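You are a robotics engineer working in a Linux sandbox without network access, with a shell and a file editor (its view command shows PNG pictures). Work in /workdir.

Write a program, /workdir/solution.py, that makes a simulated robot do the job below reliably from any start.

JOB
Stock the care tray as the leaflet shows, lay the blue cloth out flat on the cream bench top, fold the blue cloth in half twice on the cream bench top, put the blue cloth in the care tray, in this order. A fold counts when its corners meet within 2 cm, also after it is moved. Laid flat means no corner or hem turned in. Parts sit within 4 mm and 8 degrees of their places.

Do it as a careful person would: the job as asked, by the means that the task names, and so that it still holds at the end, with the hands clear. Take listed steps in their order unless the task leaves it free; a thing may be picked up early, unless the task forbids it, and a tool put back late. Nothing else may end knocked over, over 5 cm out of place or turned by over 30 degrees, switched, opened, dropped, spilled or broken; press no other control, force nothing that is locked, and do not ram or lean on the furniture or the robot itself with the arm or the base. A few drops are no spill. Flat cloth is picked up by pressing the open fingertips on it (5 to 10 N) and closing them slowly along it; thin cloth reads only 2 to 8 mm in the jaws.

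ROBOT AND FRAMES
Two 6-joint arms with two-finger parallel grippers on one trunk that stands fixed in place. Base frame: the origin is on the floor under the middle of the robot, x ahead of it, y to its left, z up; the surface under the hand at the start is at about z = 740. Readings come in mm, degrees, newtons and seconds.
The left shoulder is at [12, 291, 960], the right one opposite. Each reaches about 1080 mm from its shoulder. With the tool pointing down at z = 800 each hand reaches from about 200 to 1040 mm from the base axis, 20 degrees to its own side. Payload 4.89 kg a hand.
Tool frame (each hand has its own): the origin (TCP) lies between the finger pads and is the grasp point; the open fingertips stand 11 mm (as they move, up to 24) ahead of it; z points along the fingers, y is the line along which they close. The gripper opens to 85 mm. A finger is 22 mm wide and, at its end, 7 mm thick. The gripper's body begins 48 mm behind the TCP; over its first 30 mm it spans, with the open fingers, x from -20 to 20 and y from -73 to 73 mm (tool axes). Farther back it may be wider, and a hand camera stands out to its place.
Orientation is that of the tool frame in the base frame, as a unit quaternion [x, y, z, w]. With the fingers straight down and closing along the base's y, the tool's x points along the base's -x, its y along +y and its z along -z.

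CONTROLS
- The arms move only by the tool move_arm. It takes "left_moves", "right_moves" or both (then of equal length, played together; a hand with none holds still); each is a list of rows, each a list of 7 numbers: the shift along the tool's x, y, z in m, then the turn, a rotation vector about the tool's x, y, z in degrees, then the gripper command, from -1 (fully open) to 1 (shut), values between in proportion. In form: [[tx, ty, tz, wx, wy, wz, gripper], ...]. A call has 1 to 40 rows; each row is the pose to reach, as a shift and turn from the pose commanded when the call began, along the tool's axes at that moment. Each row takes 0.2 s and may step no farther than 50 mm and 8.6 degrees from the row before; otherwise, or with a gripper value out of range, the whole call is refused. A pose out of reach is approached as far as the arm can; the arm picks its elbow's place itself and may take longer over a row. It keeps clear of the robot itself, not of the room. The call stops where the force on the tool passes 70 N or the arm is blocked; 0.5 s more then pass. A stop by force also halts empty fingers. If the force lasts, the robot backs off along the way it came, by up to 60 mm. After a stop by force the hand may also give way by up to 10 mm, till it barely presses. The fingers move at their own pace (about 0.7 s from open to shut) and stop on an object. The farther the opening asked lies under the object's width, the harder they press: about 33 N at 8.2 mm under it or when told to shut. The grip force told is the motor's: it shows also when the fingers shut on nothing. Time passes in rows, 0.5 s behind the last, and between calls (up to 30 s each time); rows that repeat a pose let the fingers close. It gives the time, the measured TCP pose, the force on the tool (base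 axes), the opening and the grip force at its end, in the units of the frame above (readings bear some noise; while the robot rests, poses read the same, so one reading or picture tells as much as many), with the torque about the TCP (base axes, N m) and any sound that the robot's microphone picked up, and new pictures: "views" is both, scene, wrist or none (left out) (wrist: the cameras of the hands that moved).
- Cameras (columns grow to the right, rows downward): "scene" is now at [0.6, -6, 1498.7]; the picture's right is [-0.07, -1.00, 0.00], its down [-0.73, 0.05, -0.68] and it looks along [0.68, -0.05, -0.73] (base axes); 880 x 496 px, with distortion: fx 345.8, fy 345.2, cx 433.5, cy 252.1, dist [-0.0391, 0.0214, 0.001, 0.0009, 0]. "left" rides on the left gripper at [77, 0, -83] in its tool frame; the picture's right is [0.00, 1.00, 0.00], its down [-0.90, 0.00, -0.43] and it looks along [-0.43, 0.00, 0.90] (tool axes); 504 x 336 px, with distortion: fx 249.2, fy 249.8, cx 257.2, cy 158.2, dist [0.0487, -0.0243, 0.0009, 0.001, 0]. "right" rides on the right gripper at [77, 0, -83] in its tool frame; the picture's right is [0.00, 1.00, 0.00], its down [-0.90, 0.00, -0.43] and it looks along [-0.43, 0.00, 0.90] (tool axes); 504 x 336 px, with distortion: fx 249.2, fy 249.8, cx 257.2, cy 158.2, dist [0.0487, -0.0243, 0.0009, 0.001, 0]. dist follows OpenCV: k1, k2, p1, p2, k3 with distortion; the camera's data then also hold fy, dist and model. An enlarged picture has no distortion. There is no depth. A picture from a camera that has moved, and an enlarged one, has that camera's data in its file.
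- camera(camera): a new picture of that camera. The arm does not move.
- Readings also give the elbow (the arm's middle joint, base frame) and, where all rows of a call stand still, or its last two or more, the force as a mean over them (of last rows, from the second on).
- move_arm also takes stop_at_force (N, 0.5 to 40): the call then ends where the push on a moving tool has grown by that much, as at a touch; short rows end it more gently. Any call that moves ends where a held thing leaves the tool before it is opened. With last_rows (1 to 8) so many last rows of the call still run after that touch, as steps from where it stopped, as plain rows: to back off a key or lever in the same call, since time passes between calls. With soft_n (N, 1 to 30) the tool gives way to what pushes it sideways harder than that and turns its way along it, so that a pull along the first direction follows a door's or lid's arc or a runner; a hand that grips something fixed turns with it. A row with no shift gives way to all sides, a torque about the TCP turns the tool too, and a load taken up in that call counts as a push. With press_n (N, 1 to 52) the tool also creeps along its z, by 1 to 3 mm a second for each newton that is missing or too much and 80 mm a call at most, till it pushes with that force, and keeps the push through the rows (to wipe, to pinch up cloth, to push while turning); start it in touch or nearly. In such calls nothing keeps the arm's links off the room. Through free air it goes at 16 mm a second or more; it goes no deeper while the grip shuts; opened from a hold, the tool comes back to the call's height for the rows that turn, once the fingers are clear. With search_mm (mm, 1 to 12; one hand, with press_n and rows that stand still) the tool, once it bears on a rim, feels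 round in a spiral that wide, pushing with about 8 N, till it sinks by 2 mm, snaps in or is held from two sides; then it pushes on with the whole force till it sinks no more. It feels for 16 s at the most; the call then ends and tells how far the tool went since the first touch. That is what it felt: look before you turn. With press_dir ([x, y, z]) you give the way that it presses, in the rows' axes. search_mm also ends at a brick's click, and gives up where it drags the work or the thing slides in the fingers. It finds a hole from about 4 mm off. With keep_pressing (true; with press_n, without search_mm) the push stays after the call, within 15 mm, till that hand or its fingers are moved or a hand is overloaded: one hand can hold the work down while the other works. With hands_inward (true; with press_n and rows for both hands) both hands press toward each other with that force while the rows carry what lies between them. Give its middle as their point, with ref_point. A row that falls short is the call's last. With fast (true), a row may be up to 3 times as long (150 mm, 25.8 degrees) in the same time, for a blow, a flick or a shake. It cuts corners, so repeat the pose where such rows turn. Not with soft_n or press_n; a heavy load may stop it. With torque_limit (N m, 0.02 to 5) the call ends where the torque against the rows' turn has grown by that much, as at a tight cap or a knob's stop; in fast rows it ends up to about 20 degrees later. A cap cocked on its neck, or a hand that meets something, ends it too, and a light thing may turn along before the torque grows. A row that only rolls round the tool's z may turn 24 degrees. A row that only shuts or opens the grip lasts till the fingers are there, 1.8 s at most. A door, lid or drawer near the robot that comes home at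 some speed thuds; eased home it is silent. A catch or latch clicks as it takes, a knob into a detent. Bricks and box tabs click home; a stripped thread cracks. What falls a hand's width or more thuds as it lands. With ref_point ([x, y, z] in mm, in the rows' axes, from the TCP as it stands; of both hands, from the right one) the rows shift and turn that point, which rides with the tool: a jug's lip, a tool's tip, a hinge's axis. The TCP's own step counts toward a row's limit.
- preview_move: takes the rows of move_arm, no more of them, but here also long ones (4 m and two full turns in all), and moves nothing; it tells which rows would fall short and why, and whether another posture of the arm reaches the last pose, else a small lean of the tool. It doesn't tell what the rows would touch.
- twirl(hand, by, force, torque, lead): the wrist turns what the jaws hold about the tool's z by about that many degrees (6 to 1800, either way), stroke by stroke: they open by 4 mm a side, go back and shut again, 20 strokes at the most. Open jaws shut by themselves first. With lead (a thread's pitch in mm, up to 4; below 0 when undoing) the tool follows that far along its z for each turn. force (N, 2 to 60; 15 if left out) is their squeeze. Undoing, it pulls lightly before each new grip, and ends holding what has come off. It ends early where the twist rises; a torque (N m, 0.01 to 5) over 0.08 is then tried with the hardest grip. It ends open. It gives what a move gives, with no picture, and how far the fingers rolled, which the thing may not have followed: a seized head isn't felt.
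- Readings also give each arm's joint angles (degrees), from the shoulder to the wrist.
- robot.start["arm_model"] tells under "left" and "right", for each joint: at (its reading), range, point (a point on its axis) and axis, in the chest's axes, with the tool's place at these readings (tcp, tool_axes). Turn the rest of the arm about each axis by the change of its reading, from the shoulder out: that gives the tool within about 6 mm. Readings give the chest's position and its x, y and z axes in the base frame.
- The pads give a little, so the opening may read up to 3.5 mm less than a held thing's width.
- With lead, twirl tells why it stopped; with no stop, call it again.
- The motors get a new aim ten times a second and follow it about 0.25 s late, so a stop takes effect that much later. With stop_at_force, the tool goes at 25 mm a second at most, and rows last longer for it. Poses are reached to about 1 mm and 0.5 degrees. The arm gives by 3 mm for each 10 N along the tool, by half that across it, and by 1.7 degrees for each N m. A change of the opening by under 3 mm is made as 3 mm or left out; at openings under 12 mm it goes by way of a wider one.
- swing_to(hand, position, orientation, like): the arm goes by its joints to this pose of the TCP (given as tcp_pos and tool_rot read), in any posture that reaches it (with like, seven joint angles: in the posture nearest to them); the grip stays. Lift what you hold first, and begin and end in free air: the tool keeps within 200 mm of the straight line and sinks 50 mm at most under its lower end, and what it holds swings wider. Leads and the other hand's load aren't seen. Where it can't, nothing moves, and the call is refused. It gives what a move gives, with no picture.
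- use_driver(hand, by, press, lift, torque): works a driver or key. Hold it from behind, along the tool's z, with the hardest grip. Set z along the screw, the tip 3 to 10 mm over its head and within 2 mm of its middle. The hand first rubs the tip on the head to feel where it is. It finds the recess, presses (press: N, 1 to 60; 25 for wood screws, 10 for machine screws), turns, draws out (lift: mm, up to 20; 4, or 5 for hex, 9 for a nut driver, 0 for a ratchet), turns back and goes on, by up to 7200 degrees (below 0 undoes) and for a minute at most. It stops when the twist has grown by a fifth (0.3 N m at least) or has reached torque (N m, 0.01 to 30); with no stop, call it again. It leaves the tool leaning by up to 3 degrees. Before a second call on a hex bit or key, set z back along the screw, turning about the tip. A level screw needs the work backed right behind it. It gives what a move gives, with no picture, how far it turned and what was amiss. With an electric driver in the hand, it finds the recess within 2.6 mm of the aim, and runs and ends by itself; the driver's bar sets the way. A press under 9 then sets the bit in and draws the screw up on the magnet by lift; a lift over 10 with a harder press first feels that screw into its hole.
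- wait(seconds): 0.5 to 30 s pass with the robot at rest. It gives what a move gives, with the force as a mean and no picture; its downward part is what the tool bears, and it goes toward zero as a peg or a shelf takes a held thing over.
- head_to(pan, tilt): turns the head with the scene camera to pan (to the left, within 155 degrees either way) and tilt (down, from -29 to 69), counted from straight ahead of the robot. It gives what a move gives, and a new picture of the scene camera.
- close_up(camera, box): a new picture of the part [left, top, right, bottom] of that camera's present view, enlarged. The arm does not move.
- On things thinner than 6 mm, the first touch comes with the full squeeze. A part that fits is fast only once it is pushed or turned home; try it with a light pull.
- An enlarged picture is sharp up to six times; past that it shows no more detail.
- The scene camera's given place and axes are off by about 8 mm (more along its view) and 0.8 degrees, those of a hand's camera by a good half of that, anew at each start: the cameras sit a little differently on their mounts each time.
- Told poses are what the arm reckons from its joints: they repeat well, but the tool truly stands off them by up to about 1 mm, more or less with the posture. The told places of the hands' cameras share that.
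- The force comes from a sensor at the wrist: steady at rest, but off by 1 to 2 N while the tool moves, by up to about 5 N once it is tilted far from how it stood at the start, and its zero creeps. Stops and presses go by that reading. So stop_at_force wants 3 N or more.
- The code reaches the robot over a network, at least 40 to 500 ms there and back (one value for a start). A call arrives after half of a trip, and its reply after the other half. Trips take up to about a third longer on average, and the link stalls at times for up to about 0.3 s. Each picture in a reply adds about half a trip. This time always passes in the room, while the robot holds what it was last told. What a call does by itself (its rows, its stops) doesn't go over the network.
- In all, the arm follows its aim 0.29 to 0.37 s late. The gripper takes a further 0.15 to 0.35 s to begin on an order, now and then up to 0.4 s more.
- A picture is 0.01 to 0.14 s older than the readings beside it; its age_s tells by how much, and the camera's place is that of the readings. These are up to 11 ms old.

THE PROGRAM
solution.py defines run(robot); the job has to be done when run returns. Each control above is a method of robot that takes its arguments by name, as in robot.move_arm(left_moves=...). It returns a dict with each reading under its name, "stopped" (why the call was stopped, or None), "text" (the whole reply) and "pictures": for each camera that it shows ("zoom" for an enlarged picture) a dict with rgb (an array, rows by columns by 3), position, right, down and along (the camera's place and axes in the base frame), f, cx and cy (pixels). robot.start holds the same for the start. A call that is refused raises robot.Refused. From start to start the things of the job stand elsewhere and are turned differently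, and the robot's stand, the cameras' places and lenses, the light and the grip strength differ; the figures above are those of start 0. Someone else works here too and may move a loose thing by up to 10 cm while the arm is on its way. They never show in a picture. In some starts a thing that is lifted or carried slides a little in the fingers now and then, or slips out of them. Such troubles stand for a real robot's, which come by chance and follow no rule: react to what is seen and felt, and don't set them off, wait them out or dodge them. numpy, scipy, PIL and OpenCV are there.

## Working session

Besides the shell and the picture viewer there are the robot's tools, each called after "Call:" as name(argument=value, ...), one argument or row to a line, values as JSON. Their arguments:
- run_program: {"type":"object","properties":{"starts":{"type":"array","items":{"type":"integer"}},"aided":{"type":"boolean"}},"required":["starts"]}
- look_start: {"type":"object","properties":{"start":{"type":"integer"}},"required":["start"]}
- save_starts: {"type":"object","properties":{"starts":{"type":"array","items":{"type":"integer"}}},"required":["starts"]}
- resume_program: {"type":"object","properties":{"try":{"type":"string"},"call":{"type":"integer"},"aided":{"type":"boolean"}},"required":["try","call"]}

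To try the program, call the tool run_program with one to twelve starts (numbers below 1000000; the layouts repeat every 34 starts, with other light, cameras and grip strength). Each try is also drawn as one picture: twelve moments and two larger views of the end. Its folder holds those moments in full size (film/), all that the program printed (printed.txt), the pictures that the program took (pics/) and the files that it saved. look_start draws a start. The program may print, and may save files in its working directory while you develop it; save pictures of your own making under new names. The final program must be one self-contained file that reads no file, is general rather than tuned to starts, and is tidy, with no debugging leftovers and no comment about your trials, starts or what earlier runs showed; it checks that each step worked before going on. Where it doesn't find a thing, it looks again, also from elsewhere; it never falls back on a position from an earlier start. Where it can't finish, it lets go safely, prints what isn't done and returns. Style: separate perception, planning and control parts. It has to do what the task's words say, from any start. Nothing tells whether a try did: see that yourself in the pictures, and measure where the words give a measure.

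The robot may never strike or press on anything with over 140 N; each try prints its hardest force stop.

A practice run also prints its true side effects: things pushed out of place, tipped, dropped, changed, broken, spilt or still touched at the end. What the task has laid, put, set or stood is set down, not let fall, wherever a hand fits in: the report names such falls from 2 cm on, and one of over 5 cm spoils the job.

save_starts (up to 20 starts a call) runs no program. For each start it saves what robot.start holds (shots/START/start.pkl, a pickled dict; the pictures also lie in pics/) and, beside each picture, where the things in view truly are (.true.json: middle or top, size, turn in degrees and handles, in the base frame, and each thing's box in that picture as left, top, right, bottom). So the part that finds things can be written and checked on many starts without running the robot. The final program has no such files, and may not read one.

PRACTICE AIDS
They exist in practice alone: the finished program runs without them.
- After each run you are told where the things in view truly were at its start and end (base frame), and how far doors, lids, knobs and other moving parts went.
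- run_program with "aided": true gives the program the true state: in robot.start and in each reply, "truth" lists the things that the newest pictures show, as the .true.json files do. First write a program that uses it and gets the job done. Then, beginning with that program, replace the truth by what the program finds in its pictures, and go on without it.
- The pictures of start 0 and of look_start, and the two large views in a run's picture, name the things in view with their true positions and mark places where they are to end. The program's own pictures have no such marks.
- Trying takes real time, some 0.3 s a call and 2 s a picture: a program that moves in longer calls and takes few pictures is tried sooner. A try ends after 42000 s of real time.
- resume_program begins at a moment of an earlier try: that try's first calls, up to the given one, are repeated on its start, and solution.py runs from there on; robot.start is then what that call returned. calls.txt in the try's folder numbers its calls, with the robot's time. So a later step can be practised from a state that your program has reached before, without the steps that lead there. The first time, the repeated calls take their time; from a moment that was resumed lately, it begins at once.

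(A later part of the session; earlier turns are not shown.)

View /workdir/v/a.png

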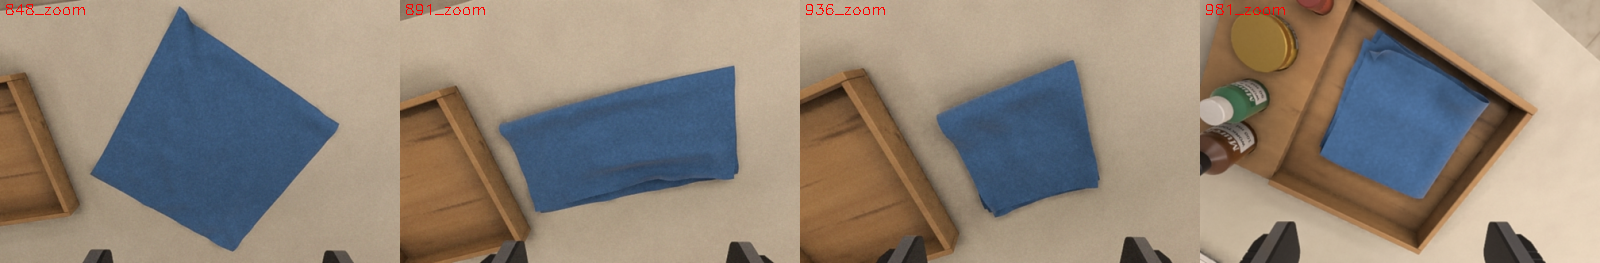

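```bash
cd /workdir && ls && wc -l src/* && cat src/q_cloth.py
```

```text
cl.py
cp.py
ed.py
exp
f.sh
final
final.py
last.sh
lg.sh
mk.sh
mont.py
old
p.py
pics
res.sh
runs
sh.py
shots
solution.py
sp.py
src
start0
tile.py
tp.sh
tr.sh
v
xx.sh
zc.py
   104 src/a_geometry.py
   149 src/b_things.py
   125 src/c_view.py
   238 src/d_room.py
   207 src/e_items.py
   199 src/f_cloth.py
   230 src/g_arms.py
   140 src/h_grasps.py
   324 src/i_cloth_plans.py
   205 src/j_fold_plans.py
   124 src/m_control.py
   504 src/p_stock.py
   452 src/q_cloth.py
    34 src/r_run.py
   103 src/z_debug.py
  3138 total


def part(stations, first, last):
    return {hand: poses[first:last] for hand, poses in stations.items()}


class ClothHandling:
    """Looks at the cloth, pinches it and lays it down."""

    def __init__(self, control, survey):
        self.control, self.survey, self.world, self.arms = control, survey, control.world, control.arms
        self.near = None

    def find(self):
        """Finds the cloth anywhere on the bench, from the head."""
        control, world = self.control, self.world
        control.rest()
        for aside in (0, 350, -350):
            view = control.turn_head(world.bench.point(250, aside))
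            points = spot_cloth(view, self.survey.reference(view), world.bench)
            if points is not None:
                return at(points.mean(0), BENCH_Z)
        raise Trouble("the blue cloth was not found")

    def look(self, distance=480, height=2.0):
        """The cloth's whole outline, from a hand's camera."""
        control, views = self.control, []
        for attempt in range(5):
            if self.near is None:
                self.near, views = self.find(), []
            hand = self.survey.overlook(self.near, distance + 20 * attempt, sights=(-18, -28, -5))
            if hand:
                box = [self.near + (x, y, 0) for x in (-0.45 * distance, 0.45 * distance) for y in (-0.45 * distance, 0.45 * distance)]
                whole = control.look(hand)
                views = [control.enlarge(whole, box), whole] + views
                outline = see_cloth(views, [self.survey.reference(view) for view in views], self.near, self.world.bench,
                                    BENCH_Z + height)
                if outline.whole:
                    self.near = at(outline.centre, BENCH_Z)
                    show(outline, views)
                    self.survey.watch_tray(whole)
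                    self.survey.watch_edge(whole, self.near)
                    return outline
            self.near = at(outline.centre, BENCH_Z) if hand and outline.area > 4000 else None
        raise Trouble("the blue cloth could not be seen whole")

    def hover(self, poses, opening, height=HOVER):
        """Brings the hands over their poses; a hand without one goes to rest."""
        control = self.control
        control.rest([hand for hand in HANDS if hand not in poses])
        goals = {hand: Pose(pose.p + UP * height, pose.R) for hand, pose in poses.items()}
        for aside in (0, 90, 180):
            for hand in sorted(goals, key=lambda hand: norm(control.pose(hand).p - goals[hand].p)):
                back = unit(at(self.arms[hand].base - goals[hand].p)) + UP * 0.3
                control.travel(hand, Pose(goals[hand].p + aside * back, goals[hand].R), opening)
            stations = {hand: [control.pose(hand), goals[hand]] for hand in goals}
            if (max(norm(first.p - last.p) for first, last in stations.values()) < 1.1 * aside + 5
                    and clear_way(self.arms, self.world, stations)):
                if not (aside and control.move({hand: [goal] for hand, goal in goals.items()})):
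                    return True
        self.world.shunned += poses.values()
        note("NOHOVER")
        return False

    def unmoved(self, outline):
        """Whether the hands' cameras see the flat cloth where it was."""
        views = [self.control.look(hand) for hand in HANDS]
        return outline.agrees(views, [self.survey.reference(view) for view in views])

    def pinch(self, poses, opening, force=6, thickness=2.0):
        """Presses the open fingertips on the cloth and closes them. True if all hands have some of it."""
        control = self.control
        control.move({hand: [Pose(pose.p + UP * thickness, pose.R)] for hand, pose in poses.items()}, 18)
        control.play({hand: [control.pose(hand)] * 4 for hand in poses}, dict.fromkeys(poses, [opening] * 3 + [0.0]),
                     press_n=force)
        control.play({hand: [Pose(control.pose(hand).p + UP * 4, control.pose(hand).R)] * 3 for hand in poses})
        note("pinched", [(hand, control.opening(hand), control.state[hand + "_grip_force"], lean_of(poses[hand])) for hand in poses])
        return self.holding(poses)

    def holding(self, hands):
        return all(self.control.asked[hand] < 1 < self.control.opening(hand) + 0.1 for hand in hands)

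    def release(self, hands, opening=36.0, force=None):
        """Opens the fingers and lifts them; pressing while they open smooths out what they have gathered."""
        control = self.control
        if force:
            control.play({hand: [control.pose(hand)] * 3 for hand in hands}, dict.fromkeys(hands, (0.0, 0.0, opening)),
                         press_n=force)
        else:
            control.grip(hands, opening)
        control.lift(hands, 60, 20)

    def follow(self, stations, pace=30.0):
        """Carries the cloth through the stations. False if a hand has lost it or was stopped."""
        stopped = self.control.move(stations, pace)
        if stopped or not self.holding(stations): note("LOST", [self.control.opening(hand) for hand in stations])
        return not stopped and self.holding(stations)

    def shift(self, outline, stations):
        """Pins all layers of the cloth under the fingertips and slides it. False if it was left as it lay."""
        control = self.control
        if not (self.hover({hand: poses[0] for hand, poses in stations.items()}, 0.0) and self.unmoved(outline)):
            return False
        control.move({hand: [Pose(poses[0].p + UP * 6, poses[0].R)] for hand, poses in stations.items()}, 18)
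        legs = {hand: list(zip(poses, poses[1:])) for hand, poses in stations.items()}
        longest = max(apart(first.p, last.p) for first, last in itertools.chain(*legs.values()))
        count, paths = min(34 // len(legs["left"]), 2 + int(longest / 7)), {}
        for hand, poses in stations.items():
            path = [poses[0]] * 4 + [pose for leg in legs[hand] for pose in self.arms[hand].between(*leg, count)] + [poses[-1]] * 2
            paths[hand] = [Pose(pose.p + UP * 6, pose.R) for pose in path]
        control.play(paths, press_n=14)
        note("SHIFT", [(lean_of(p[0]), lean_of(p[-1]), control.pose(h).p - p[-1].p) for h, p in stations.items()])
        control.lift(HANDS, 50, 25)
        return True


class Spreading(ClothHandling):
    """Lays the cloth out flat."""

    def __init__(self, control, survey):
        super().__init__(control, survey)
        self.site = self.lines = self.planned_for = None
        self.marks, self.missed, self.random = [], [], np.random.default_rng(0)

    def choose_site(self):
        if self.planned_for is not self.world.tray:
            self.site, self.planned_for = plan_site(self.arms, self.world), self.world.tray
            if self.site is None:
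                raise Trouble("there is no room to spread the cloth")
            self.lines = trail_lines(self.arms, self.world, self.site)
            note("site", self.site.centre, self.site.yaw)

    def lay_flat(self, rounds=20):
        """Returns the outline of the flat cloth."""
        self.world.heap, areas, scrapes = None, [], 0
        for _ in range(rounds):
            outline = self.smooth(self.look())
            if outline.is_open() and outline.is_flat(2.5):
                note("FLAT")
                return outline
            scrapes = scrapes + 1 if scrapes < 2 and outline.is_open() and self.scrape(outline) else 0
            if scrapes:
                continue
            self.choose_site()
            areas = areas + [outline.area] if len(self.marks) == 2 else []
            stuck = len(areas) >= 3 and areas[-1] < min(1.05 * max(areas[:-2]), 0.75 * CLOTH_SIDE ** 2)
            choices = choose_tips(outline, self.marks, self.missed, stuck, self.random)
            if not any(self.spread(outline, choice) if len(choice) == 2 else self.trail(*choice[0]) for choice in choices):
                raise Trouble("the cloth is out of reach")
        raise Trouble("the cloth is not laid out flat")

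    def smooth(self, outline):
        """Draws the corners of an open cloth outward till it is flat. Returns its outline."""
        done = []
        while len(done) < 4 and outline.is_open():
            corners = outline.corners()
            if outline.is_flat() and not any(unsmoothed(corners, done)):
                break
            held = np.mean([mark.point for mark in self.marks], 0) if self.marks and not done else None
            plans = ((side, plan_smoothing(self.arms, self.world, outline, side, pull))
                     for side in smoothing_order(corners, held, done) for pull in (12, 4, 0))
            side, stations = next((plan for plan in plans if plan[1]), (0, None))
            if not stations:
                break
            done.append(bearing(corners[(side + 1) % 4] - corners[side]) - 90)
            note("SMOOTH", done[-1], own() is not None and [int(np.argmin(np.linalg.norm(own() - p[0].p, axis=1))) for p in stations.values()], apart(*[p.p for p in stations["left"][1:]]))
            if self.hover({hand: poses[0] for hand, poses in stations.items()}, 0.0) and self.unmoved(outline):
                self.slide(stations)
            outline = self.look()
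        return outline

    def slide(self, stations):
        """Slides the fingertips to their second station under a light push, skims on to their third, and pats there."""
        control = self.control
        control.move({hand: [Pose(poses[0].p + UP * 3, poses[0].R)] for hand, poses in stations.items()}, 18)
        shifts = {hand: poses[1].p - poses[0].p for hand, poses in stations.items()}
        shares = np.r_[0, 0, np.linspace(0, 1, 2 + int(max(map(norm, shifts.values())) / 5)), 1]
        control.play({hand: [Pose(control.pose(hand).p + share * shift, control.pose(hand).R) for share in shares]
                      for hand, shift in shifts.items()}, press_n=3)
        control.move({hand: [Pose(control.pose(hand).p + pose.p - poses[1].p + UP * 4.5, pose.R) for pose in poses[1:]]
                      for hand, poses in stations.items()}, 8)
        control.play({hand: [control.pose(hand)] * 3 for hand in stations}, press_n=6)
        control.lift(stations, 50, 25)

    def scrape(self, outline):
        """Lets a corner that is tucked under hang over the front edge and draws it back, which turns it out.

        False if there is no such corner or no way to."""
        arms, world, corners = self.arms, self.world, outline.corners()
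        ear, index = max((outline.bluntness(corner), index) for index, corner in enumerate(corners))
        lanes = plan_lanes(arms, world, outline.centre, CLOTH_SIDE, CLOTH_SIDE, plan_fold) if ear >= SMALLEST_EAR else []
        shifts = [plan_shift(arms, world, np.roll(corners, -first, 0), lane) for first in (index, index - 1) for lane in lanes[:1]]
        note("SCRAPE", ear, lanes, [bool(s) for s in shifts])
        if not any(shifts):
            return False
        self.marks = []
        if self.shift(outline, min(filter(None, shifts), key=lambda shift: shift[0])[1]):
            self.near, overhang = world.bench.point(HALF, lanes[0]), 1.4 * max(ear, 20) + 18
            outline = self.look()
            corners = np.array([outline.whole_corner(corner) for corner in corners_from(outline, world.bench.yaw + 180)])
            pull = abs(world.bench.local(corners[:2])[:, 0]).max() < 45 and plan_pull(arms, world, corners, overhang)
            if pull and self.shift(outline, pull[1]):
                outline = self.look()
                draw = plan_draw_back(arms, world, corners_from(outline, world.bench.yaw + 180), overhang + 25)
                if draw:
                    self.shift(outline, draw[1])
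        return True

    def take(self, stations, opening):
        """Pinches the cloth at the first stations. If that fails, notes where, and lets go."""
        control = self.control
        firsts = {hand: poses[0] for hand, poses in stations.items()}
        if self.hover(firsts, opening) and self.pinch(firsts, opening):
            self.missed, self.marks = [], []
            return True
        self.missed += [poses[0].p for hand, poses in stations.items() if not self.holding([hand])]
        shut = [hand for hand in stations if control.asked[hand] < 1]
        if shut:
            self.release(shut, opening)
        return False

    def trail(self, tip, belief):
        """Takes the cloth by a tip and trails it out on the bench. False if there is no way to."""
        stations = plan_trail(self.arms, self.world, self.lines, bite(self.world, tip, 20))
        note("TRAIL", tip.point, tip.angle, belief, stations and list(stations))
        if stations and self.take(stations, TRAIL.opening):
            self.trail_along(stations, belief)
        return bool(stations)

    def trail_along(self, stations, belief):
        (hand, poses), = stations.items()
        laid = self.follow({hand: poses[1:-3]}) and self.follow({hand: poses[-3:]}, 25)
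        if not laid and self.holding([hand]):
            self.lower(hand)
        self.release([hand])
        self.marks = [Mark(at(poses[-1].p, BENCH_Z), belief)] if laid else []
        self.near = at(poses[-1].p + poses[-3].p, 2 * BENCH_Z) / 2 if laid else None

    def lower(self, hand):
        now = self.control.pose(hand)
        self.control.move({hand: [Pose(at(now.p, min(now.p[2], BENCH_Z + 50)), now.R)]}, 25, stop_at_force=15)

    def recover(self):
        """After a carry has gone wrong: one hand lets go, and the other trails out what it still holds."""
        control = self.control
        keeper = max(HANDS, key=lambda hand: self.holding([hand]))
        control.grip([OTHER[keeper]], PINCH_OPENING)
        control.lift([OTHER[keeper]], 60)
        control.rest([OTHER[keeper]])
        self.choose_site()
        stations = self.holding([keeper]) and plan_trail_on(self.arms, self.world, self.lines, keeper, control.pose(keeper))
        note("RECOVER", keeper, bool(stations))
        if stations:
            self.trail_along(stations, 0.5)
        else:
            if self.holding([keeper]):
                self.lower(keeper)
            self.release([keeper])
            self.near, self.marks = None, []

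    def spread(self, outline, choice):
        """Takes the cloth by two tips, draws it taut and lays it on the site. False if there is no way to."""
        tips = [tip for tip, _ in choice]
        stations = plan_spread(self.arms, self.world, self.site, outline, tips)
        note("SPREAD", [(tip.point[:2], tip.angle, belief) for tip, belief in choice], apart(tips[0].point, tips[1].point), bool(stations))
        if stations and self.take(stations, SPREAD.opening):
            down = (self.follow({hand: poses[1:-3] for hand, poses in stations.items()})
                    and self.stretch({hand: poses[-4:] for hand, poses in stations.items()}))
            if down and self.follow({hand: poses[1:] for hand, poses in down.items()}, 25):
                self.release(HANDS, 48.0, 5)
                self.near = self.site.centre
                for hand, poses in stations.items():
                    belief = min(choice, key=lambda each: apart(each[0].point, poses[0].p))[1]
                    self.marks.append(Mark(at(down[hand][-1].p, BENCH_Z), belief))
            else:
                self.recover()
        return bool(stations)

    def stretch(self, stations):
        """Parts the hands till the cloth pulls on them. Returns the stations for that span, or None if it is lost."""
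        control = self.control
        slack = control.force("right") - control.force("left")
        for _ in range(15):
            wider = self.widened(stations, 6)
            if not wider:
                break
            control.move({hand: poses[:1] * 2 for hand, poses in wider.items()})
            tension = (control.force("right") - control.force("left") - slack) @ self.site.axes[1] / 2
            if not self.holding(HANDS):
                return None
            if tension < 1.5:
                stations = wider
            if tension > 0.6:
                break
        note("   tension", _, apart(stations["left"][-1].p, stations["right"][-1].p), tension if wider else None, control.opening("left"), control.opening("right"))
        return stations

    def widened(self, stations, extra):
        """The stations with the hands farther apart, by moving the hand that has more room. None if neither has."""
        options = []
        for hand, side in (("left", 1), ("right", -1)):
            poses = [Pose(pose.p + side * extra * self.site.axes[1], pose.R) for pose in stations[hand]]
            room = min(min(self.arms[hand].slack(pose) for pose in poses), free_margin(self.world, at(poses[-1].p, BENCH_Z)) - 20)
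            options.append((room, dict(stations, **{hand: poses})))
        room, wider = max(options, key=lambda option: option[0])
        return wider if room > 2 else None


class Folding(Spreading):
    """Folds the flat cloth twice and lays it in the tray."""
    STEPS = ("lay the cloth out flat", "fold it in half", "fold it in half again", "put it in the tray")

    def __init__(self, control, survey):
        super().__init__(control, survey)
        self.steps_done, self.turned = 0, 0.0

    def run(self, attempts=5):
        for attempt in range(attempts):
            try:
                return self.go_through()
            except Botched as botch:
                if attempt == attempts - 1:
                    raise
                note("BOTCHED", botch)
                print(f"Beginning again with the cloth: {botch}.")

    def go_through(self):
        self.steps_done, self.marks = 0, []
        outline, ahead = self.lay_flat(), self.world.bench.yaw
        self.steps_done = 1
        outline = self.fold(outline, [ahead + 150, ahead + 210], 480)
        self.check(outline.is_oblong(HALF, CLOTH_SIDE, 17), "the corners of the first fold do not meet")
        outline = self.fold(outline, [ahead + 90, ahead - 90], 400)
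        self.check(outline.is_oblong(HALF, HALF, 11.5), "the corners of the second fold do not meet")
        outline = self.stow(outline, ahead + self.turned)
        self.check(outline.is_oblong(HALF, HALF, 15) and self.world.tray.holds(outline.points),
                   "it does not lie folded in the tray")

    def check(self, good, fault):
        if not good:
            raise Botched(fault)
        self.steps_done += 1

    def bring_to_edge(self, outline, sides, planner, distance):
        """Slides the cloth till a side that faces one of the bearings overhangs.

        Returns its outline, and its corners as if none of them drooped."""
        arms, world, lanes = self.arms, self.world, None
        for _ in range(5):
            choices = [corners_from(outline, side) for side in sides]
            insets = world.bench.local(choices[0][:2])[:, 0]
            if lanes and abs(insets - 12).max() < 20:
                pulled = choices[0] - np.outer(insets[[0, 1, 1, 0]] + OVERHANG, world.bench.axes[0])
                pull = planner(arms, world, pulled) and plan_pull(arms, world, choices[0])
                if pull and self.shift(outline, pull[1]):
                    outline = self.look(distance)
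                    return outline, np.vstack([pulled[:2], corners_from(outline, sides[0])[2:]])
                lanes = lanes[1:] + lanes[:1]
            lanes = lanes or plan_lanes(arms, world, outline.centre, *side_lengths(choices[0])[:2], planner)
            shifts = [(plan_shift(arms, world, corners, lanes[0]), side) for corners, side in zip(choices, sides)] if lanes else []
            if not any(shift for shift, _ in shifts):
                world.shunned = []
                raise Botched("the cloth cannot be slid to the bench's edge")
            (_, stations), side = min((each for each in shifts if each[0]), key=lambda each: each[0][0])
            if self.shift(outline, stations):
                sides, self.turned = [world.bench.yaw + 180], self.turned + wrap(world.bench.yaw + 180 - side)
                self.near = world.bench.point(apart(*choices[0][1:3]) / 2, lanes[0])
            outline = self.look(distance)
            report("shifted", world.bench, outline)
        raise Botched("the cloth does not stay at the bench's edge")

    def take_hem(self, outline, sides, planner, distance):
        """Brings a side of the cloth to the edge and clasps it. Returns the planner's plan and the cloth's corners."""
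        self.turned = 0.0
        for _ in range(4):
            outline, corners = self.bring_to_edge(outline, sides, planner, distance)
            plan = planner(self.arms, self.world, corners)
            if plan and self.clasp(outline, plan):
                self.world.shunned = []
                return plan, corners
            outline, sides = self.look(distance), [self.world.bench.yaw + 180]
        raise Botched("the hands do not get hold of the hem")

    def clasp(self, outline, plan):
        """Takes the overhanging hem between the fingers. Unless both hands have it, they back out again."""
        control = self.control
        note("CLASP", plan.cost, self.world.bench.local(corners_from(outline, self.world.bench.yaw + 180))[:, :2].round(), "true", bl())
        if not (self.hover({hand: poses[0] for hand, poses in plan.coming.items()}, CLOSING[0], 0) and self.unmoved(outline)):
            return False
        stopped = control.move(part(plan.coming, 1, 2), 30) or control.move(part(plan.coming, 2, None), 9)
        if not stopped:
            note("scooped", ["%.0f/%.0f" % (math.degrees(math.asin(q[0].R[:, 2] @ self.world.bench.axes[1])), math.degrees(math.acos(abs(q[0].R[2, 1])))) for q in plan.going.values()])
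            control.play({hand: poses + poses[-1:] for hand, poses in plan.closing.items()},
                         dict.fromkeys(HANDS, np.r_[CLOSING[1:], 0, 0]))
            note("clasped", [(control.opening(h), norm(control.force(h))) for h in HANDS], bl(True))
            if self.holding(HANDS):
                return True
        self.world.shunned += [plan.going[hand][0] for hand in HANDS if not self.holding([hand])]
        if not stopped:
            control.play({hand: poses[::-1] for hand, poses in plan.closing.items()}, dict.fromkeys(HANDS, CLOSING[::-1]))
        control.move({hand: poses[1::-1] for hand, poses in plan.coming.items()}, 12)
        return False

    def carry(self, stations, pace):
        if not self.follow(stations, pace):
            self.recover()
            raise Botched("it has slipped from the fingers")

    def let_go(self, plan):
        self.control.move(part(plan.leaving, 0, 1), 2.1, dict.fromkeys(HANDS, PARTING))
        self.control.move(part(plan.leaving, 1, None), 8)

    def fold(self, outline, sides, distance):
        """Folds the cloth in half, from a side that faces one of the bearings. Returns its outline."""
        control = self.control
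        plan, corners = self.take_hem(outline, sides, plan_fold, distance)
        self.carry(part(plan.going, 1, -2), 22)
        for hand, corner, side in (("left", corners[3], 1), ("right", corners[2], -1)):
            view = control.look(hand)
            drift = corner_drift(view, self.survey.reference(view), corner, self.world.bench.yaw + 45 * side)
            note("PIC", _N[0], "drift", drift, bl())
            for poses in (plan.going, plan.leaving):
                poses[hand] = [Pose(pose.p + drift, pose.R) for pose in poses[hand]]
        self.follow(part(plan.going, -2, None), 14)
        note("down", bl(True))
        self.let_go(plan)
        self.near = np.average(corners, 0, (1, 1, 3, 3))
        outline = self.look(0.8 * distance)
        report("fold", self.world.bench, outline); note("at", bl())
        return outline

    def stow(self, outline, side):
        """Lays the folded cloth in the compartment, held by the side that faces a bearing. Returns its outline."""
        world = self.world
        plan, _ = self.take_hem(outline, [side], plan_stowing, 300)
        self.carry(part(plan.going, 1, -len(DESCENT)), 22)
        planned_for = world.tray
        self.survey.glance_at_tray()
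        if world.tray is not planned_for:
            for hand, poses in itertools.product(HANDS, (plan.going, plan.leaving)):
                poses[hand] = moved_with(poses[hand][-1 - len(DESCENT):], planned_for, world.tray)
            if not clear_way(self.arms, world, {hand: plan.going[hand] + plan.leaving[hand] for hand in HANDS}):
                self.recover()
                raise Botched("the tray has been moved")
        self.carry(part(plan.going, -1 - len(DESCENT), -2), 14)
        self.follow(part(plan.going, -2, None), 10)
        hung()
        self.let_go(plan)
        self.near = at(world.tray.compartment(), BENCH_Z)
        outline = self.look(330, 10)
        report("stow", self.world.bench, outline)
        return outline
```

```bash
cd /workdir && cat src/p_stock.py src/r_run.py
```

```text
# ======================================================================================
# The steps of the job
# ======================================================================================

class Survey:
    """Finds the things and keeps the world up to date."""

    def __init__(self, control):
        self.control, self.world, self.references = control, control.world, {}
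        self.rough_bench, self.edge_points = None, []

    def reference(self, view):
        if view.camera not in self.references:
            self.references[view.camera] = bench_colour(view)
        return bench_colour_in(view, self.references[view.camera])

    def first_look(self):
        control, world = self.control, self.world
        control.rest()
        world.bench = find_bench(control.turn_head((720, 0, BENCH_Z)))
        view = control.turn_head(world.bench.point(250, -100))
        world.leaflet = find_leaflet(view, world.bench, self.reference(view))
        self.find_tray()
        self.calibrate()
        view = control.look("scene")
        world.bench = find_bench(view)
        world.leaflet = find_leaflet(view, world.bench, self.reference(view))

    def find_tray(self):
        """From the head, and from other angles of the head if it is not seen at once."""
        control, world = self.control, self.world
        for aside in (None, -300, 300):
            view = control.look("scene") if aside is None else control.turn_head(world.bench.point(250, aside))
            rough = spot_tray(view, world.bench, self.reference(view))
            if rough is None:
                continue
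            close = control.enlarge(view, rough.centre, 200)
            if not world.empty_holes():
                yaw = rough.yaw if abs(wrap(rough.yaw - world.tray.yaw)) < 90 else rough.yaw + 180
                world.tray = Tray(rough.centre, yaw)
                return
            score, tray = max((match_holes(close, Tray(rough.centre, rough.yaw + turn), world.empty_holes(), 25, 7)
                               for turn in (0, 180)), key=lambda match: match[0])
            if score > 0.3:
                world.tray = fit_tray([close], [tray], world.empty_holes(), control.mounts)[0]
                return
        raise Trouble("the care tray was not found")

    def calibrate(self):
        """Finds how the cameras sit on their mounts from several views of the tray."""
        control, world = self.control, self.world
        tray, views, guesses = world.tray, [], []
        corners = [tray.point(u, v, 35) for u in (-155, 155) for v in (-112, 112)]
        for hand in HANDS:
            arm = control.arms[hand]
            target = tray.point(45, 0, 35)
            facing = bearing(target - arm.base)
            for turn, distance, sight in ((-85, 290, (-18, 0)), (-40, 400, (-15, 20)), (0, 250, (-18, 0)),
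                                          (0, 430, (-30, 0)), (40, 400, (-15, -20)), (85, 290, (-18, 0))):
                pose = arm.viewpoint(target, distance, facing + turn, sight)
                if pose is None or pose.p[2] < BENCH_Z + 150 or control.travel(hand, pose, FULL_OPENING):
                    continue
                whole = control.look(hand)
                view = control.enlarge(whole, corners, 12)
                score, guess = match_holes(view, tray, LEAFLET_ORDER, 40, 4)
                if score > 0.3:
                    views.append(view)
                    guesses.append(guess)
                if distance > 420 or hand not in self.references:
                    self.references[hand] = bench_colour(whole)
            control.rest([hand])
        cameras = [hand for hand in HANDS if sum(view.camera == hand for view in views) >= 2]
        if not cameras:
            raise Trouble("the hand cameras did not see the care tray")
        world.tray, control.mounts, _ = fit_tray(views, guesses, LEAFLET_ORDER, control.mounts, cameras)
        close = control.look_closely("scene", corners, 20)
        guess = match_holes(close, tray, LEAFLET_ORDER, 25, 4)[1]
        control.mounts = fit_tray([close], [guess], LEAFLET_ORDER, control.mounts, ["scene"], world.tray)[1]

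    def spot_items(self, view, kinds, plan):
        """Notes those of the kinds that the view shows upright on the bench."""
        for kind in kinds:
            middles = self.world.resting_places(plan, kind) + UP * kind.height / 2
            score, item = spot_item([view], [self.reference(view)], kind, middles, [UP])
            if score > 0.5:
                self.world.items[kind] = item

    def find_items(self):
        """Looks over the bench round the tray from the head."""
        control, world = self.control, self.world
        whole = control.look("scene")
        cloth = spot_cloth(whole, self.reference(whole), world.bench)
        world.heap = None if cloth is None else cloth[::15] + UP * 5
        middle = world.bench.local(world.tray.centre)[1]
        corners = [world.bench.point(u, middle + v, z) for u in (0, 560) for v in (-560, 260) for z in (0, 110)]
        view = control.enlarge(whole, corners)
        self.spot_items(view, world.empty_holes(), Plan(np.min(corners, 0), np.max(corners, 0), BENCH_Z, 3.5))

    def overlook(self, target, distance=380, sights=(-25, -5)):
        """Brings a hand's camera over the target. Returns that hand, or None."""
        control = self.control
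        for hand in sorted(HANDS, key=lambda hand: apart(control.arms[hand].base, target)):
            arm = control.arms[hand]
            for sight in sights:
                pose = arm.viewpoint(target, distance, bearing(target - arm.base), (sight, 0))
                if pose:
                    control.rest([OTHER[hand]])
                    if not control.travel(hand, pose, FULL_OPENING):
                        return hand
        return None

    def search(self, kind, last_seen):
        """Looks for an item, in any posture: first where it was last, then all over the bench."""
        world, tried, best = self.world, [], (0.55, None)
        across = world.bench.local(world.tray.centre)[1]
        targets = [world.bench.point(u, across + v) for v in (-270, 0, -500, 230) for u in (350, 140)]
        for target in ([] if last_seen is None else [at(last_seen, BENCH_Z)]) + targets:
            for middle in self.likely_places(kind, target):
                if best[0] < 0.68 and all(apart(middle, other) > 25 for other in tried):
                    tried.append(middle)
                    best = max(best, self.examine(kind, middle), key=lambda each: each[0])
            if best[0] >= 0.68:
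                break
        if best[1]:
            world.items[kind] = best[1]
        return best[1]

    def likely_places(self, kind, target):
        """Up to three places round the target where a hand's camera sees something like the item."""
        hand = self.world.bench.inset(target) > -100 and self.overlook(target, sights=(-14, -28, -5))
        if not hand:
            return []
        view, middles = self.control.look(hand), []
        places = self.world.resting_places(Plan.around(target, 210, BENCH_Z, 3.5), kind, True)
        for _ in range(3):
            score, guess = max((spot_item([view], [self.reference(view)], kind, *posture)
                                for posture in itertools.islice(postures(kind, places), 2)), key=lambda each: each[0])
            note("search", kind.name, score, guess and (guess.foot, guess.axis))
            if score < 0.2:
                break
            middles.append(middle_of(guess))
            places = places[np.hypot(*(places - middles[-1]).T[:2]) > 60]
        return middles

    def examine(self, kind, middle):
        """Looks at a place from three sides to tell how an item rests there. Returns the share of it seen, and the item."""
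        control, world, hand = self.control, self.world, self.overlook(middle, 330, (-16, -28, -5))
        if not hand:
            return 0.0, None
        arm, views, found = control.arms[hand], [control.look_closely(hand, middle, 85)], [(0.0, 0.0, None)]
        for aside in (24, -24):
            pose = arm.viewpoint(middle, 330, bearing(middle - arm.base), (-16, aside))
            if pose and not control.travel(hand, pose, FULL_OPENING):
                views.append(control.look_closely(hand, middle, 85))
        references = [self.reference(view) for view in views]
        places = world.resting_places(Plan.around(middle, 45, BENCH_Z, 3.5), kind, True, -1e3)
        sunk = next(postures(kind, world.seats_for(kind)))
        for posture, likelihood in zip([sunk, *postures(kind, places)], (1.0, 1.0, 1.0, 0.85)):
            score, rough = spot_item(views, references, kind, *posture)
            if score > 0.2:
                middles = Plan.around(middle_of(rough), 10, middle_of(rough)[2], 2.0).points.reshape(-1, 3)
                item, share = locate_item(views, references, world.tray, rough, middles)
                t = truth(kind.name); note("examine", len(views), score, share, item and (middle_of(item), bearing(item.axis), rise_of(item.axis)), t and item and (middle_of(item) - t["centre"], t["tilt"]))
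                if item and all(item_distance(other, middle_of(item)) > 0 for other in world.standing() if other.kind is not kind):
                    found.append((likelihood * (share + 0.3 * score), share, right_way_round(views, item)))
        return max(found, key=lambda each: each[0])[1:]

    def measure(self, hand, known, search, whole=None):
        """Measures an item within search of its known place. Returns the view, the item or None, and the share seen."""
        control, kind, middle = self.control, known.kind, middle_of(known)
        view = control.enlarge(whole or control.look(hand), [known.foot, known.foot + known.axis * kind.height],
                               search + kind.radius)
        middles = Plan.around(middle, search, middle[2], 1.5).points.reshape(-1, 3)
        item, share = locate_item([view], [self.reference(view)], self.world.tray, known, middles)
        t = truth(kind.name)
        note("measure", kind.name, share, item and (item.foot, item.axis), t and item and middle_of(item) - t["centre"])
        if item and upright(item):
            item = Item(kind, at(item.foot, known.foot[2]), UP)
        return view, item if share > (0.52 if upright(known) else 0.4) else None, share

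    def check_tray(self, hand):
        """Measures the tray again from a hand near it, also if it has been moved. False if it is not seen."""
        control, world = self.control, self.world
        whole, empty = control.look(hand), world.empty_holes()
        for guess in (world.tray, None):
            guess = guess or match_holes(whole, world.tray, empty, 120, 20)[1]
            view = control.enlarge(whole, [guess.point(u, v, 30) for u in (40, 155) for v in (-112, 112)], 10)
            tray, _, share = fit_tray([view], [guess], empty, control.mounts)
            t = truth("care tray")
            note("tray", share, tray.point(105, 0) - world.tray.point(105, 0), tray.yaw, t and (tray.centre - t["centre"], t["yaw"]))
            if share > 0.15:
                world.tray = tray
                return True
        return False

    def watch_edge(self, view, near):
        """Adds what the view shows of the bench's front edge to what is known of it."""
        self.rough_bench = self.rough_bench or self.world.bench
        self.edge_points.append(sight_edge(view, self.rough_bench, self.reference(view), near))
        self.world.bench = refine_bench(self.rough_bench, np.vstack(self.edge_points))
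        note("edge", len(self.edge_points[-1]), self.world.bench.point(0, self.world.bench.local(near)[1]), self.world.bench.yaw)

    def watch_tray(self, view):
        """Finds the stocked tray anew if the view shows that it has been moved. True if it had to."""
        control, world = self.control, self.world
        if tray_unmoved(view, self.reference(view), world.tray):
            return False
        control.rest()
        self.find_tray()
        hand = self.overlook(world.tray.centre, 420, (-8, -25))
        if hand:
            above = control.look(hand)
            world.tray = match_border(above, self.reference(above), world.tray)
        t = truth("care tray"); note("TRAY ANEW", world.tray.centre, world.tray.yaw, t and (t["centre"], t["yaw"]))
        return True

    def glance_at_tray(self):
        """Follows the stocked tray from the head alone, while the hands are busy."""
        control, world = self.control, self.world
        known, view = world.tray, control.turn_head(world.tray.centre)
        if not tray_unmoved(view, self.reference(view), known):
            self.find_tray()
            view = control.look_closely("scene", world.tray.centre, 220)
            found = match_border(view, self.reference(view), world.tray)
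            world.tray = found if apart(found.centre, known.centre) + 2 * abs(wrap(found.yaw - known.yaw)) > 18 else known
            t = truth("care tray"); note("TRAY GLANCE", found.centre, found.yaw, known.centre, known.yaw, t and (t["centre"], t["yaw"]))


class Handling:
    """Takes, carries and puts down the items."""

    def __init__(self, control, survey):
        self.control, self.survey, self.world = control, survey, control.world
        self.skin, self.last_seen, self.misses = None, {}, 0

    def take(self, hand, item, pose_for, opening):
        """Grips an item, measured once more from over it; pose_for gives the hand's pose for the item."""
        control, kind = self.control, item.kind
        pose = pose_for(item)
        rise = max(kind.height * max(item.axis[2], 0) + item.foot[2] - pose.p[2], 0) + 45
        if control.travel(hand, Pose(pose.p + UP * rise, pose.R), opening):
            return False
        del self.world.items[kind]
        self.last_seen[kind] = item.foot
        _, seen, _ = self.survey.measure(hand, item, 20)
        if not seen or apart(seen.foot, item.foot) > 12:
            return False
        pose = pose_for(seen)
        control.move({hand: [Pose(pose.p + UP * (rise - 15), pose.R)]})
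        if not control.move({hand: [pose]}, 15, stop_at_force=8):
            control.move({hand: [pose]})
            if self.close_on(hand, seen):
                self.skin = item_skin(self.look_at_load(hand), control.carried(hand))
                return True
        self.let_go(hand, kind, opening)
        return False

    def close_on(self, hand, item):
        control = self.control
        control.grip([hand], grip_width(item, control.pose(hand).R[:, 1]) - 9)
        note("grip", control.opening(hand), control.state[hand + "_grip_force"])
        pose = control.pose(hand)
        middle, axis = pose.R.T @ (middle_of(item) - pose.p) * (1, 0, 1), pose.R.T @ item.axis
        control.loads[hand] = Item(item.kind, middle - axis * item.kind.height / 2, axis)
        return self.gripping(hand)

    def gripping(self, hand):
        control = self.control
        return (abs(control.opening(hand) - grip_width(control.loads[hand], (0, 1, 0)) + 1) < 3.5
                and control.state[hand + "_grip_force"] > 8)

    def look_at_load(self, hand):
        item = self.control.carried(hand)
        ends = [item.foot - item.axis * 35, item.foot + item.axis * item.kind.height]
        return self.control.look_closely(hand, ends, item.kind.radius + 8)

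    def check_load(self, hand):
        """Looks how far the held item has slid in the fingers. None if it is gone."""
        control, load = self.control, self.control.loads[hand]
        self.last_seen[load.kind] = control.carried(hand).foot
        if not self.gripping(hand):
            note("LOST", control.opening(hand))
            return None
        slide = item_slide(self.look_at_load(hand), control.carried(hand), self.skin) if upright(control.carried(hand)) else 0.0
        t, known = truth(load.kind.name), control.carried(hand)
        if abs(slide) > 2: note(" held", slide, "true", t and (control.pose(hand).R.T @ (t["centre"] - middle_of(known)), t["tilt"], t["yaw"]))
        if abs(slide) > 2:
            control.loads[hand] = Item(load.kind, load.foot - slide * load.axis, load.axis)
        return slide

    def carry(self, hand, goal):
        """Lifts the held item and takes it to the pose that goal gives. False if it is no longer held well."""
        control = self.control
        stopped = control.lift([hand], max(20.0, BENCH_Z + Tray.RIM + 14 - control.carried(hand).foot[2]), 15)
        slide = self.check_load(hand)
        if stopped or slide is None or slide > 12:
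            return False
        stopped = control.travel(hand, goal(), pace=28)
        slide = self.check_load(hand)
        if stopped and slide is not None:
            stopped = control.travel(hand, goal(), pace=28)
        return slide is not None and not stopped

    def holding_over(self, hand, foot, axes):
        """The hand's pose that has the held item's foot at that place."""
        return Pose(foot - axes @ self.control.loads[hand].foot, axes)

    def put_down(self, hand):
        """Lowers what the hand holds till it rests, and lets go."""
        control = self.control
        item, now = control.carried(hand), control.pose(hand)
        self.last_seen[item.kind] = item.foot
        if self.gripping(hand):
            control.move({hand: [Pose(at(now.p, BENCH_Z + 10), now.R)]}, 6, stop_at_force=4)
        self.let_go(hand, item.kind, grip_width(item, now.R[:, 1]) + 16)

    def let_go(self, hand, kind, opening=None):
        self.control.grip([hand], opening or open_for(kind))
        self.control.loads[hand] = None
        self.control.lift([hand], kind.height - kind.hold + 50)

    def take_upright(self, item, grasp):
        return self.take(grasp.hand, item, lambda seen: grasp_pose(seen.kind, seen.foot, grasp.yaw, grasp.pitch),
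                         open_for(item.kind))

    def relay(self, item):
        """Moves an item that no hand can take to its hole from where it stands."""
        plan = plan_relay(self.control.arms, self.world, item)
        note("relay", plan)
        if plan:
            grasp, place = plan
            self.control.rest([OTHER[grasp.hand]])
            if self.take_upright(item, grasp):
                axes = tool_axes(grasp.seat_yaw, grasp.pitch)
                self.carry(grasp.hand, lambda: self.holding_over(grasp.hand, place + UP * 30, axes))
                self.put_down(grasp.hand)
        self.world.items.pop(item.kind, None)

    def right(self, item):
        """Stands a fallen item up, or at least moves it to where it can be stood up."""
        plan = plan_righting(self.control.arms, self.world, item, 0.5 + 2.5 * self.misses)
        note("righting", plan and (plan[0], plan[1].p, plan[1].R[:, 2], plan[2], plan[3].p, plan[3].R[:, 2]))
        self.misses = self.misses + 1 if plan else 0
        if plan is None:
            return self.nudge(item)
        hand, take, opening, put = plan
        self.control.rest([OTHER[hand]])
        planned = Placed(middle_of(item), bearing(item.axis))
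        if self.take(hand, item, lambda seen: moved_with([take], planned, Placed(middle_of(seen), bearing(seen.axis)))[0], opening):
            self.misses = 0
            self.carry(hand, lambda: Pose(put.p + UP * 40, put.R))
            self.put_down(hand)

    def nudge(self, item):
        """Drags a fallen item away from what keeps the fingers from it."""
        control, plan = self.control, plan_nudge(self.control.arms, self.world, item)
        note("nudge", plan and (plan[0], plan[1], plan[2][0].p, plan[2][1].p - plan[2][0].p))
        if plan:
            hand, opening, (first, last) = plan
            control.rest([OTHER[hand]])
            if not control.travel(hand, Pose(first.p + UP * 45, first.R), opening):
                control.move({hand: [Pose(first.p + UP * 2, first.R)]}, 10, stop_at_force=8)
                now = control.pose(hand)
                note("nudge at", now.p - first.p, control.force(hand))
                control.play({hand: [Pose(now.p + share * (last.p - first.p), now.R) for share in np.linspace(-0.4, 1, 15).clip(0)]},
                             press_n=5)
                note("nudge end", control.pose(hand).p - last.p, control.force(hand))
                control.lift([hand], 60, 15)
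        self.last_seen[item.kind] = middle_of(self.world.items.pop(item.kind))


class Stocking(Handling):
    """Puts the items into their holes in the leaflet's order."""

    def run(self):
        self.survey.find_items()
        for kind in self.world.empty_holes():
            if kind not in self.world.items:
                self.survey.search(kind, None)
        for kind in self.world.empty_holes():
            if not any(self.attempt(kind) for _ in range(14)):
                raise Trouble(f"the {kind.name} is not in its hole")

    def attempt(self, kind):
        control, world = self.control, self.world
        item = world.items.get(kind) or self.survey.search(kind, self.last_seen.get(kind))
        if not item:
            raise Trouble(f"the {kind.name} was not found")
        if not upright(item):
            self.right(item)
            return False
        seat = world.tray.hole(kind, Tray.FLOOR)
        if norm(item.foot - seat) < 6:
            world.stocked.append(kind)
            return True
        plans = plan_grasps(control.arms, world, item, seat)
        if not plans:
            self.relay(item)
            return False
        hand = plans[0].hand
        control.rest([OTHER[hand]])
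        label = self.inspect(hand, kind)
        if kind not in world.items:
            return False
        turn = None if label is None else wrap(world.tray.yaw - 90 - label)
        plans = plan_grasps({hand: control.arms[hand]}, world, world.items[kind], seat, turn)
        if not (plans and self.take_upright(world.items[kind], plans[0]) and self.seat(kind, plans[0])):
            return False
        world.stocked.append(kind)
        if turn is not None:
            self.turn_label(kind, wrap(turn - (plans[0].seat_yaw - plans[0].yaw)))
        if not self.is_seated(hand, kind):
            world.stocked.remove(kind)
            self.last_seen[kind] = seat
        return kind in world.stocked

    def inspect(self, hand, kind):
        """Looks at an item and its neighbours from near by. Returns the bearing of its label, if it has one."""
        control, world = self.control, self.world
        arm, sightings, label = control.arms[hand], [], None
        self.last_seen[kind] = foot = world.items[kind].foot
        for turn, sight in ((0, (-28, 0)), (0, (-5, 36)), (0, (-5, -36)), (70, (-5, 36)), (-70, (-5, -36))):
            pose = arm.viewpoint(foot + UP * 35, 290, bearing(foot - arm.base) + turn, sight)
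            if pose is None or control.travel(hand, pose, FULL_OPENING):
                continue
            whole = control.look(hand)
            self.survey.spot_items(whole, world.empty_holes(), Plan.around(foot, 160, BENCH_Z, 2.5))
            view, item, share = self.survey.measure(hand, world.items[kind], 20, whole)
            if item:
                sightings = [each for each in sightings if apart(each[1].foot, item.foot) < 15] + [(share, item, view)]
                item = world.items[kind] = max(sightings, key=lambda each: each[0])[1]
                foot = item.foot
                if kind.label:
                    label = label_bearing(kind, sum(label_votes(view, self.survey.reference(view), item)
                                                    for _, _, view in sightings))
            if (item and (label is not None or not kind.label)) or (not sightings and sight[1]):
                break
        if not sightings:
            del world.items[kind]
        note("label", label, truth(kind.name) and (truth(kind.name)["yaw"] - 90) % 360)
        return label

    def seat(self, kind, grasp):
        control, world, hand = self.control, self.world, grasp.hand
        axes = tool_axes(grasp.seat_yaw, grasp.pitch)

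        def over(height):
            return self.holding_over(hand, world.tray.hole(kind, height), axes)

        if self.carry(hand, lambda: over(Tray.RIM + 14)):
            for attempt in range(3):
                self.survey.check_tray(hand)
                if apart(control.pose(hand).p, over(0).p) > 10 and control.travel(hand, over(Tray.RIM + 14), pace=28):
                    break
                for _ in range(2):
                    control.move({hand: [over(Tray.BLOCK_TOP + 4)]}, 15)
                control.move({hand: [over(Tray.FLOOR - 8)]}, 4, stop_at_force=5)
                note("down", control.pose(hand).p - over(Tray.FLOOR).p, control.force(hand))
                if attempt and control.pose(hand).p[2] > over(Tray.FLOOR + 8).p[2]:
                    control.play({hand: [control.pose(hand)] * 3}, press_n=8, search_mm=5,
                                 press_dir=(axes.T @ -UP).tolist())
                    note("spiral", control.pose(hand).p - over(Tray.FLOOR).p, control.force(hand))
                if control.pose(hand).p[2] < over(Tray.FLOOR + 8).p[2]:
                    self.let_go(hand, kind)
                    return True
                control.lift([hand], 20)
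                if self.check_load(hand) is None:
                    break
            if self.gripping(hand):
                place = world.roomy_places(control.pose(hand).p, kind)[0]
                control.travel(hand, self.holding_over(hand, place + UP * 30, axes), pace=28)
        self.put_down(hand)
        return False

    def is_seated(self, hand, kind):
        seated = Item(kind, self.world.tray.hole(kind, Tray.FLOOR), UP)
        view = self.control.look_closely(hand, [seated.foot, seated.foot + UP * kind.height], kind.radius + 15)
        item, share = fit_item([view], self.world.tray, seated, (1, 1, 3), 0.7)
        good = share > 0.55 and norm(item.foot - seated.foot) < 5.5
        if not good or share < 0.75: note("seated", share, item.foot - seated.foot, item.axis)
        return good

    def turn_label(self, kind, turn):
        """Turns a seated item in its hole, stroke by stroke, till its label faces as the tray's does."""
        control, world = self.control, self.world
        seat = world.tray.hole(kind, Tray.FLOOR)
        for _ in range(4):
            stroke = abs(turn) > 4 and plan_stroke(control.arms, world, kind, turn)
            if not stroke:
                return
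            hand, pitch, first, last = stroke
            note("stroke", stroke)
            control.rest([OTHER[hand]])
            if control.travel(hand, grasp_pose(kind, seat, first, pitch, kind.height - kind.hold + 35), open_for(kind)):
                return
            if not control.move({hand: [grasp_pose(kind, seat, first, pitch)]}, 15, stop_at_force=8):
                control.grip([hand], 2 * kind.radius - 5)
                count = math.ceil(abs(last - first) / 7.5)
                poses = [grasp_pose(kind, seat, yaw, pitch, 2) for yaw in np.linspace(first, last, count + 1)]
                control.play({hand: poses + [grasp_pose(kind, seat, last, pitch)]})
                turn -= last - first
            self.let_go(hand, kind)


def let_go_of_all(stocking, folding):
    """Sets down whatever the hands hold and takes them out of the way."""
    control = stocking.control
    for hand in HANDS:
        if control.loads[hand]:
            stocking.put_down(hand)
        elif folding.holding([hand]):
            folding.lower(hand)
            folding.release([hand])
    control.rest()


def run(robot):
    world = World()
    control = Control(robot, world)
    survey = Survey(control)
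    stocking, folding = Stocking(control, survey), Folding(control, survey)
    try:
        survey.first_look()
        stocking.run()
        save_cal(robot, control, survey); note("STOCKED")
        folding.run()
        note("DONE")
        print("Done: the tray is stocked, and the cloth lies folded in it.")
    except Exception as trouble:
        note(traceback.format_exc())
        undone = [f"put the {kind.name} in its hole" for kind in world.empty_holes()] + list(Folding.STEPS[folding.steps_done:])
        print(f"Stopped: {trouble}. Not done: {'; '.join(undone)}.")
    try:
        let_go_of_all(stocking, folding)
    except robot.Refused as refusal:
        print(f"The hands could not be taken clear: {refusal}")
```

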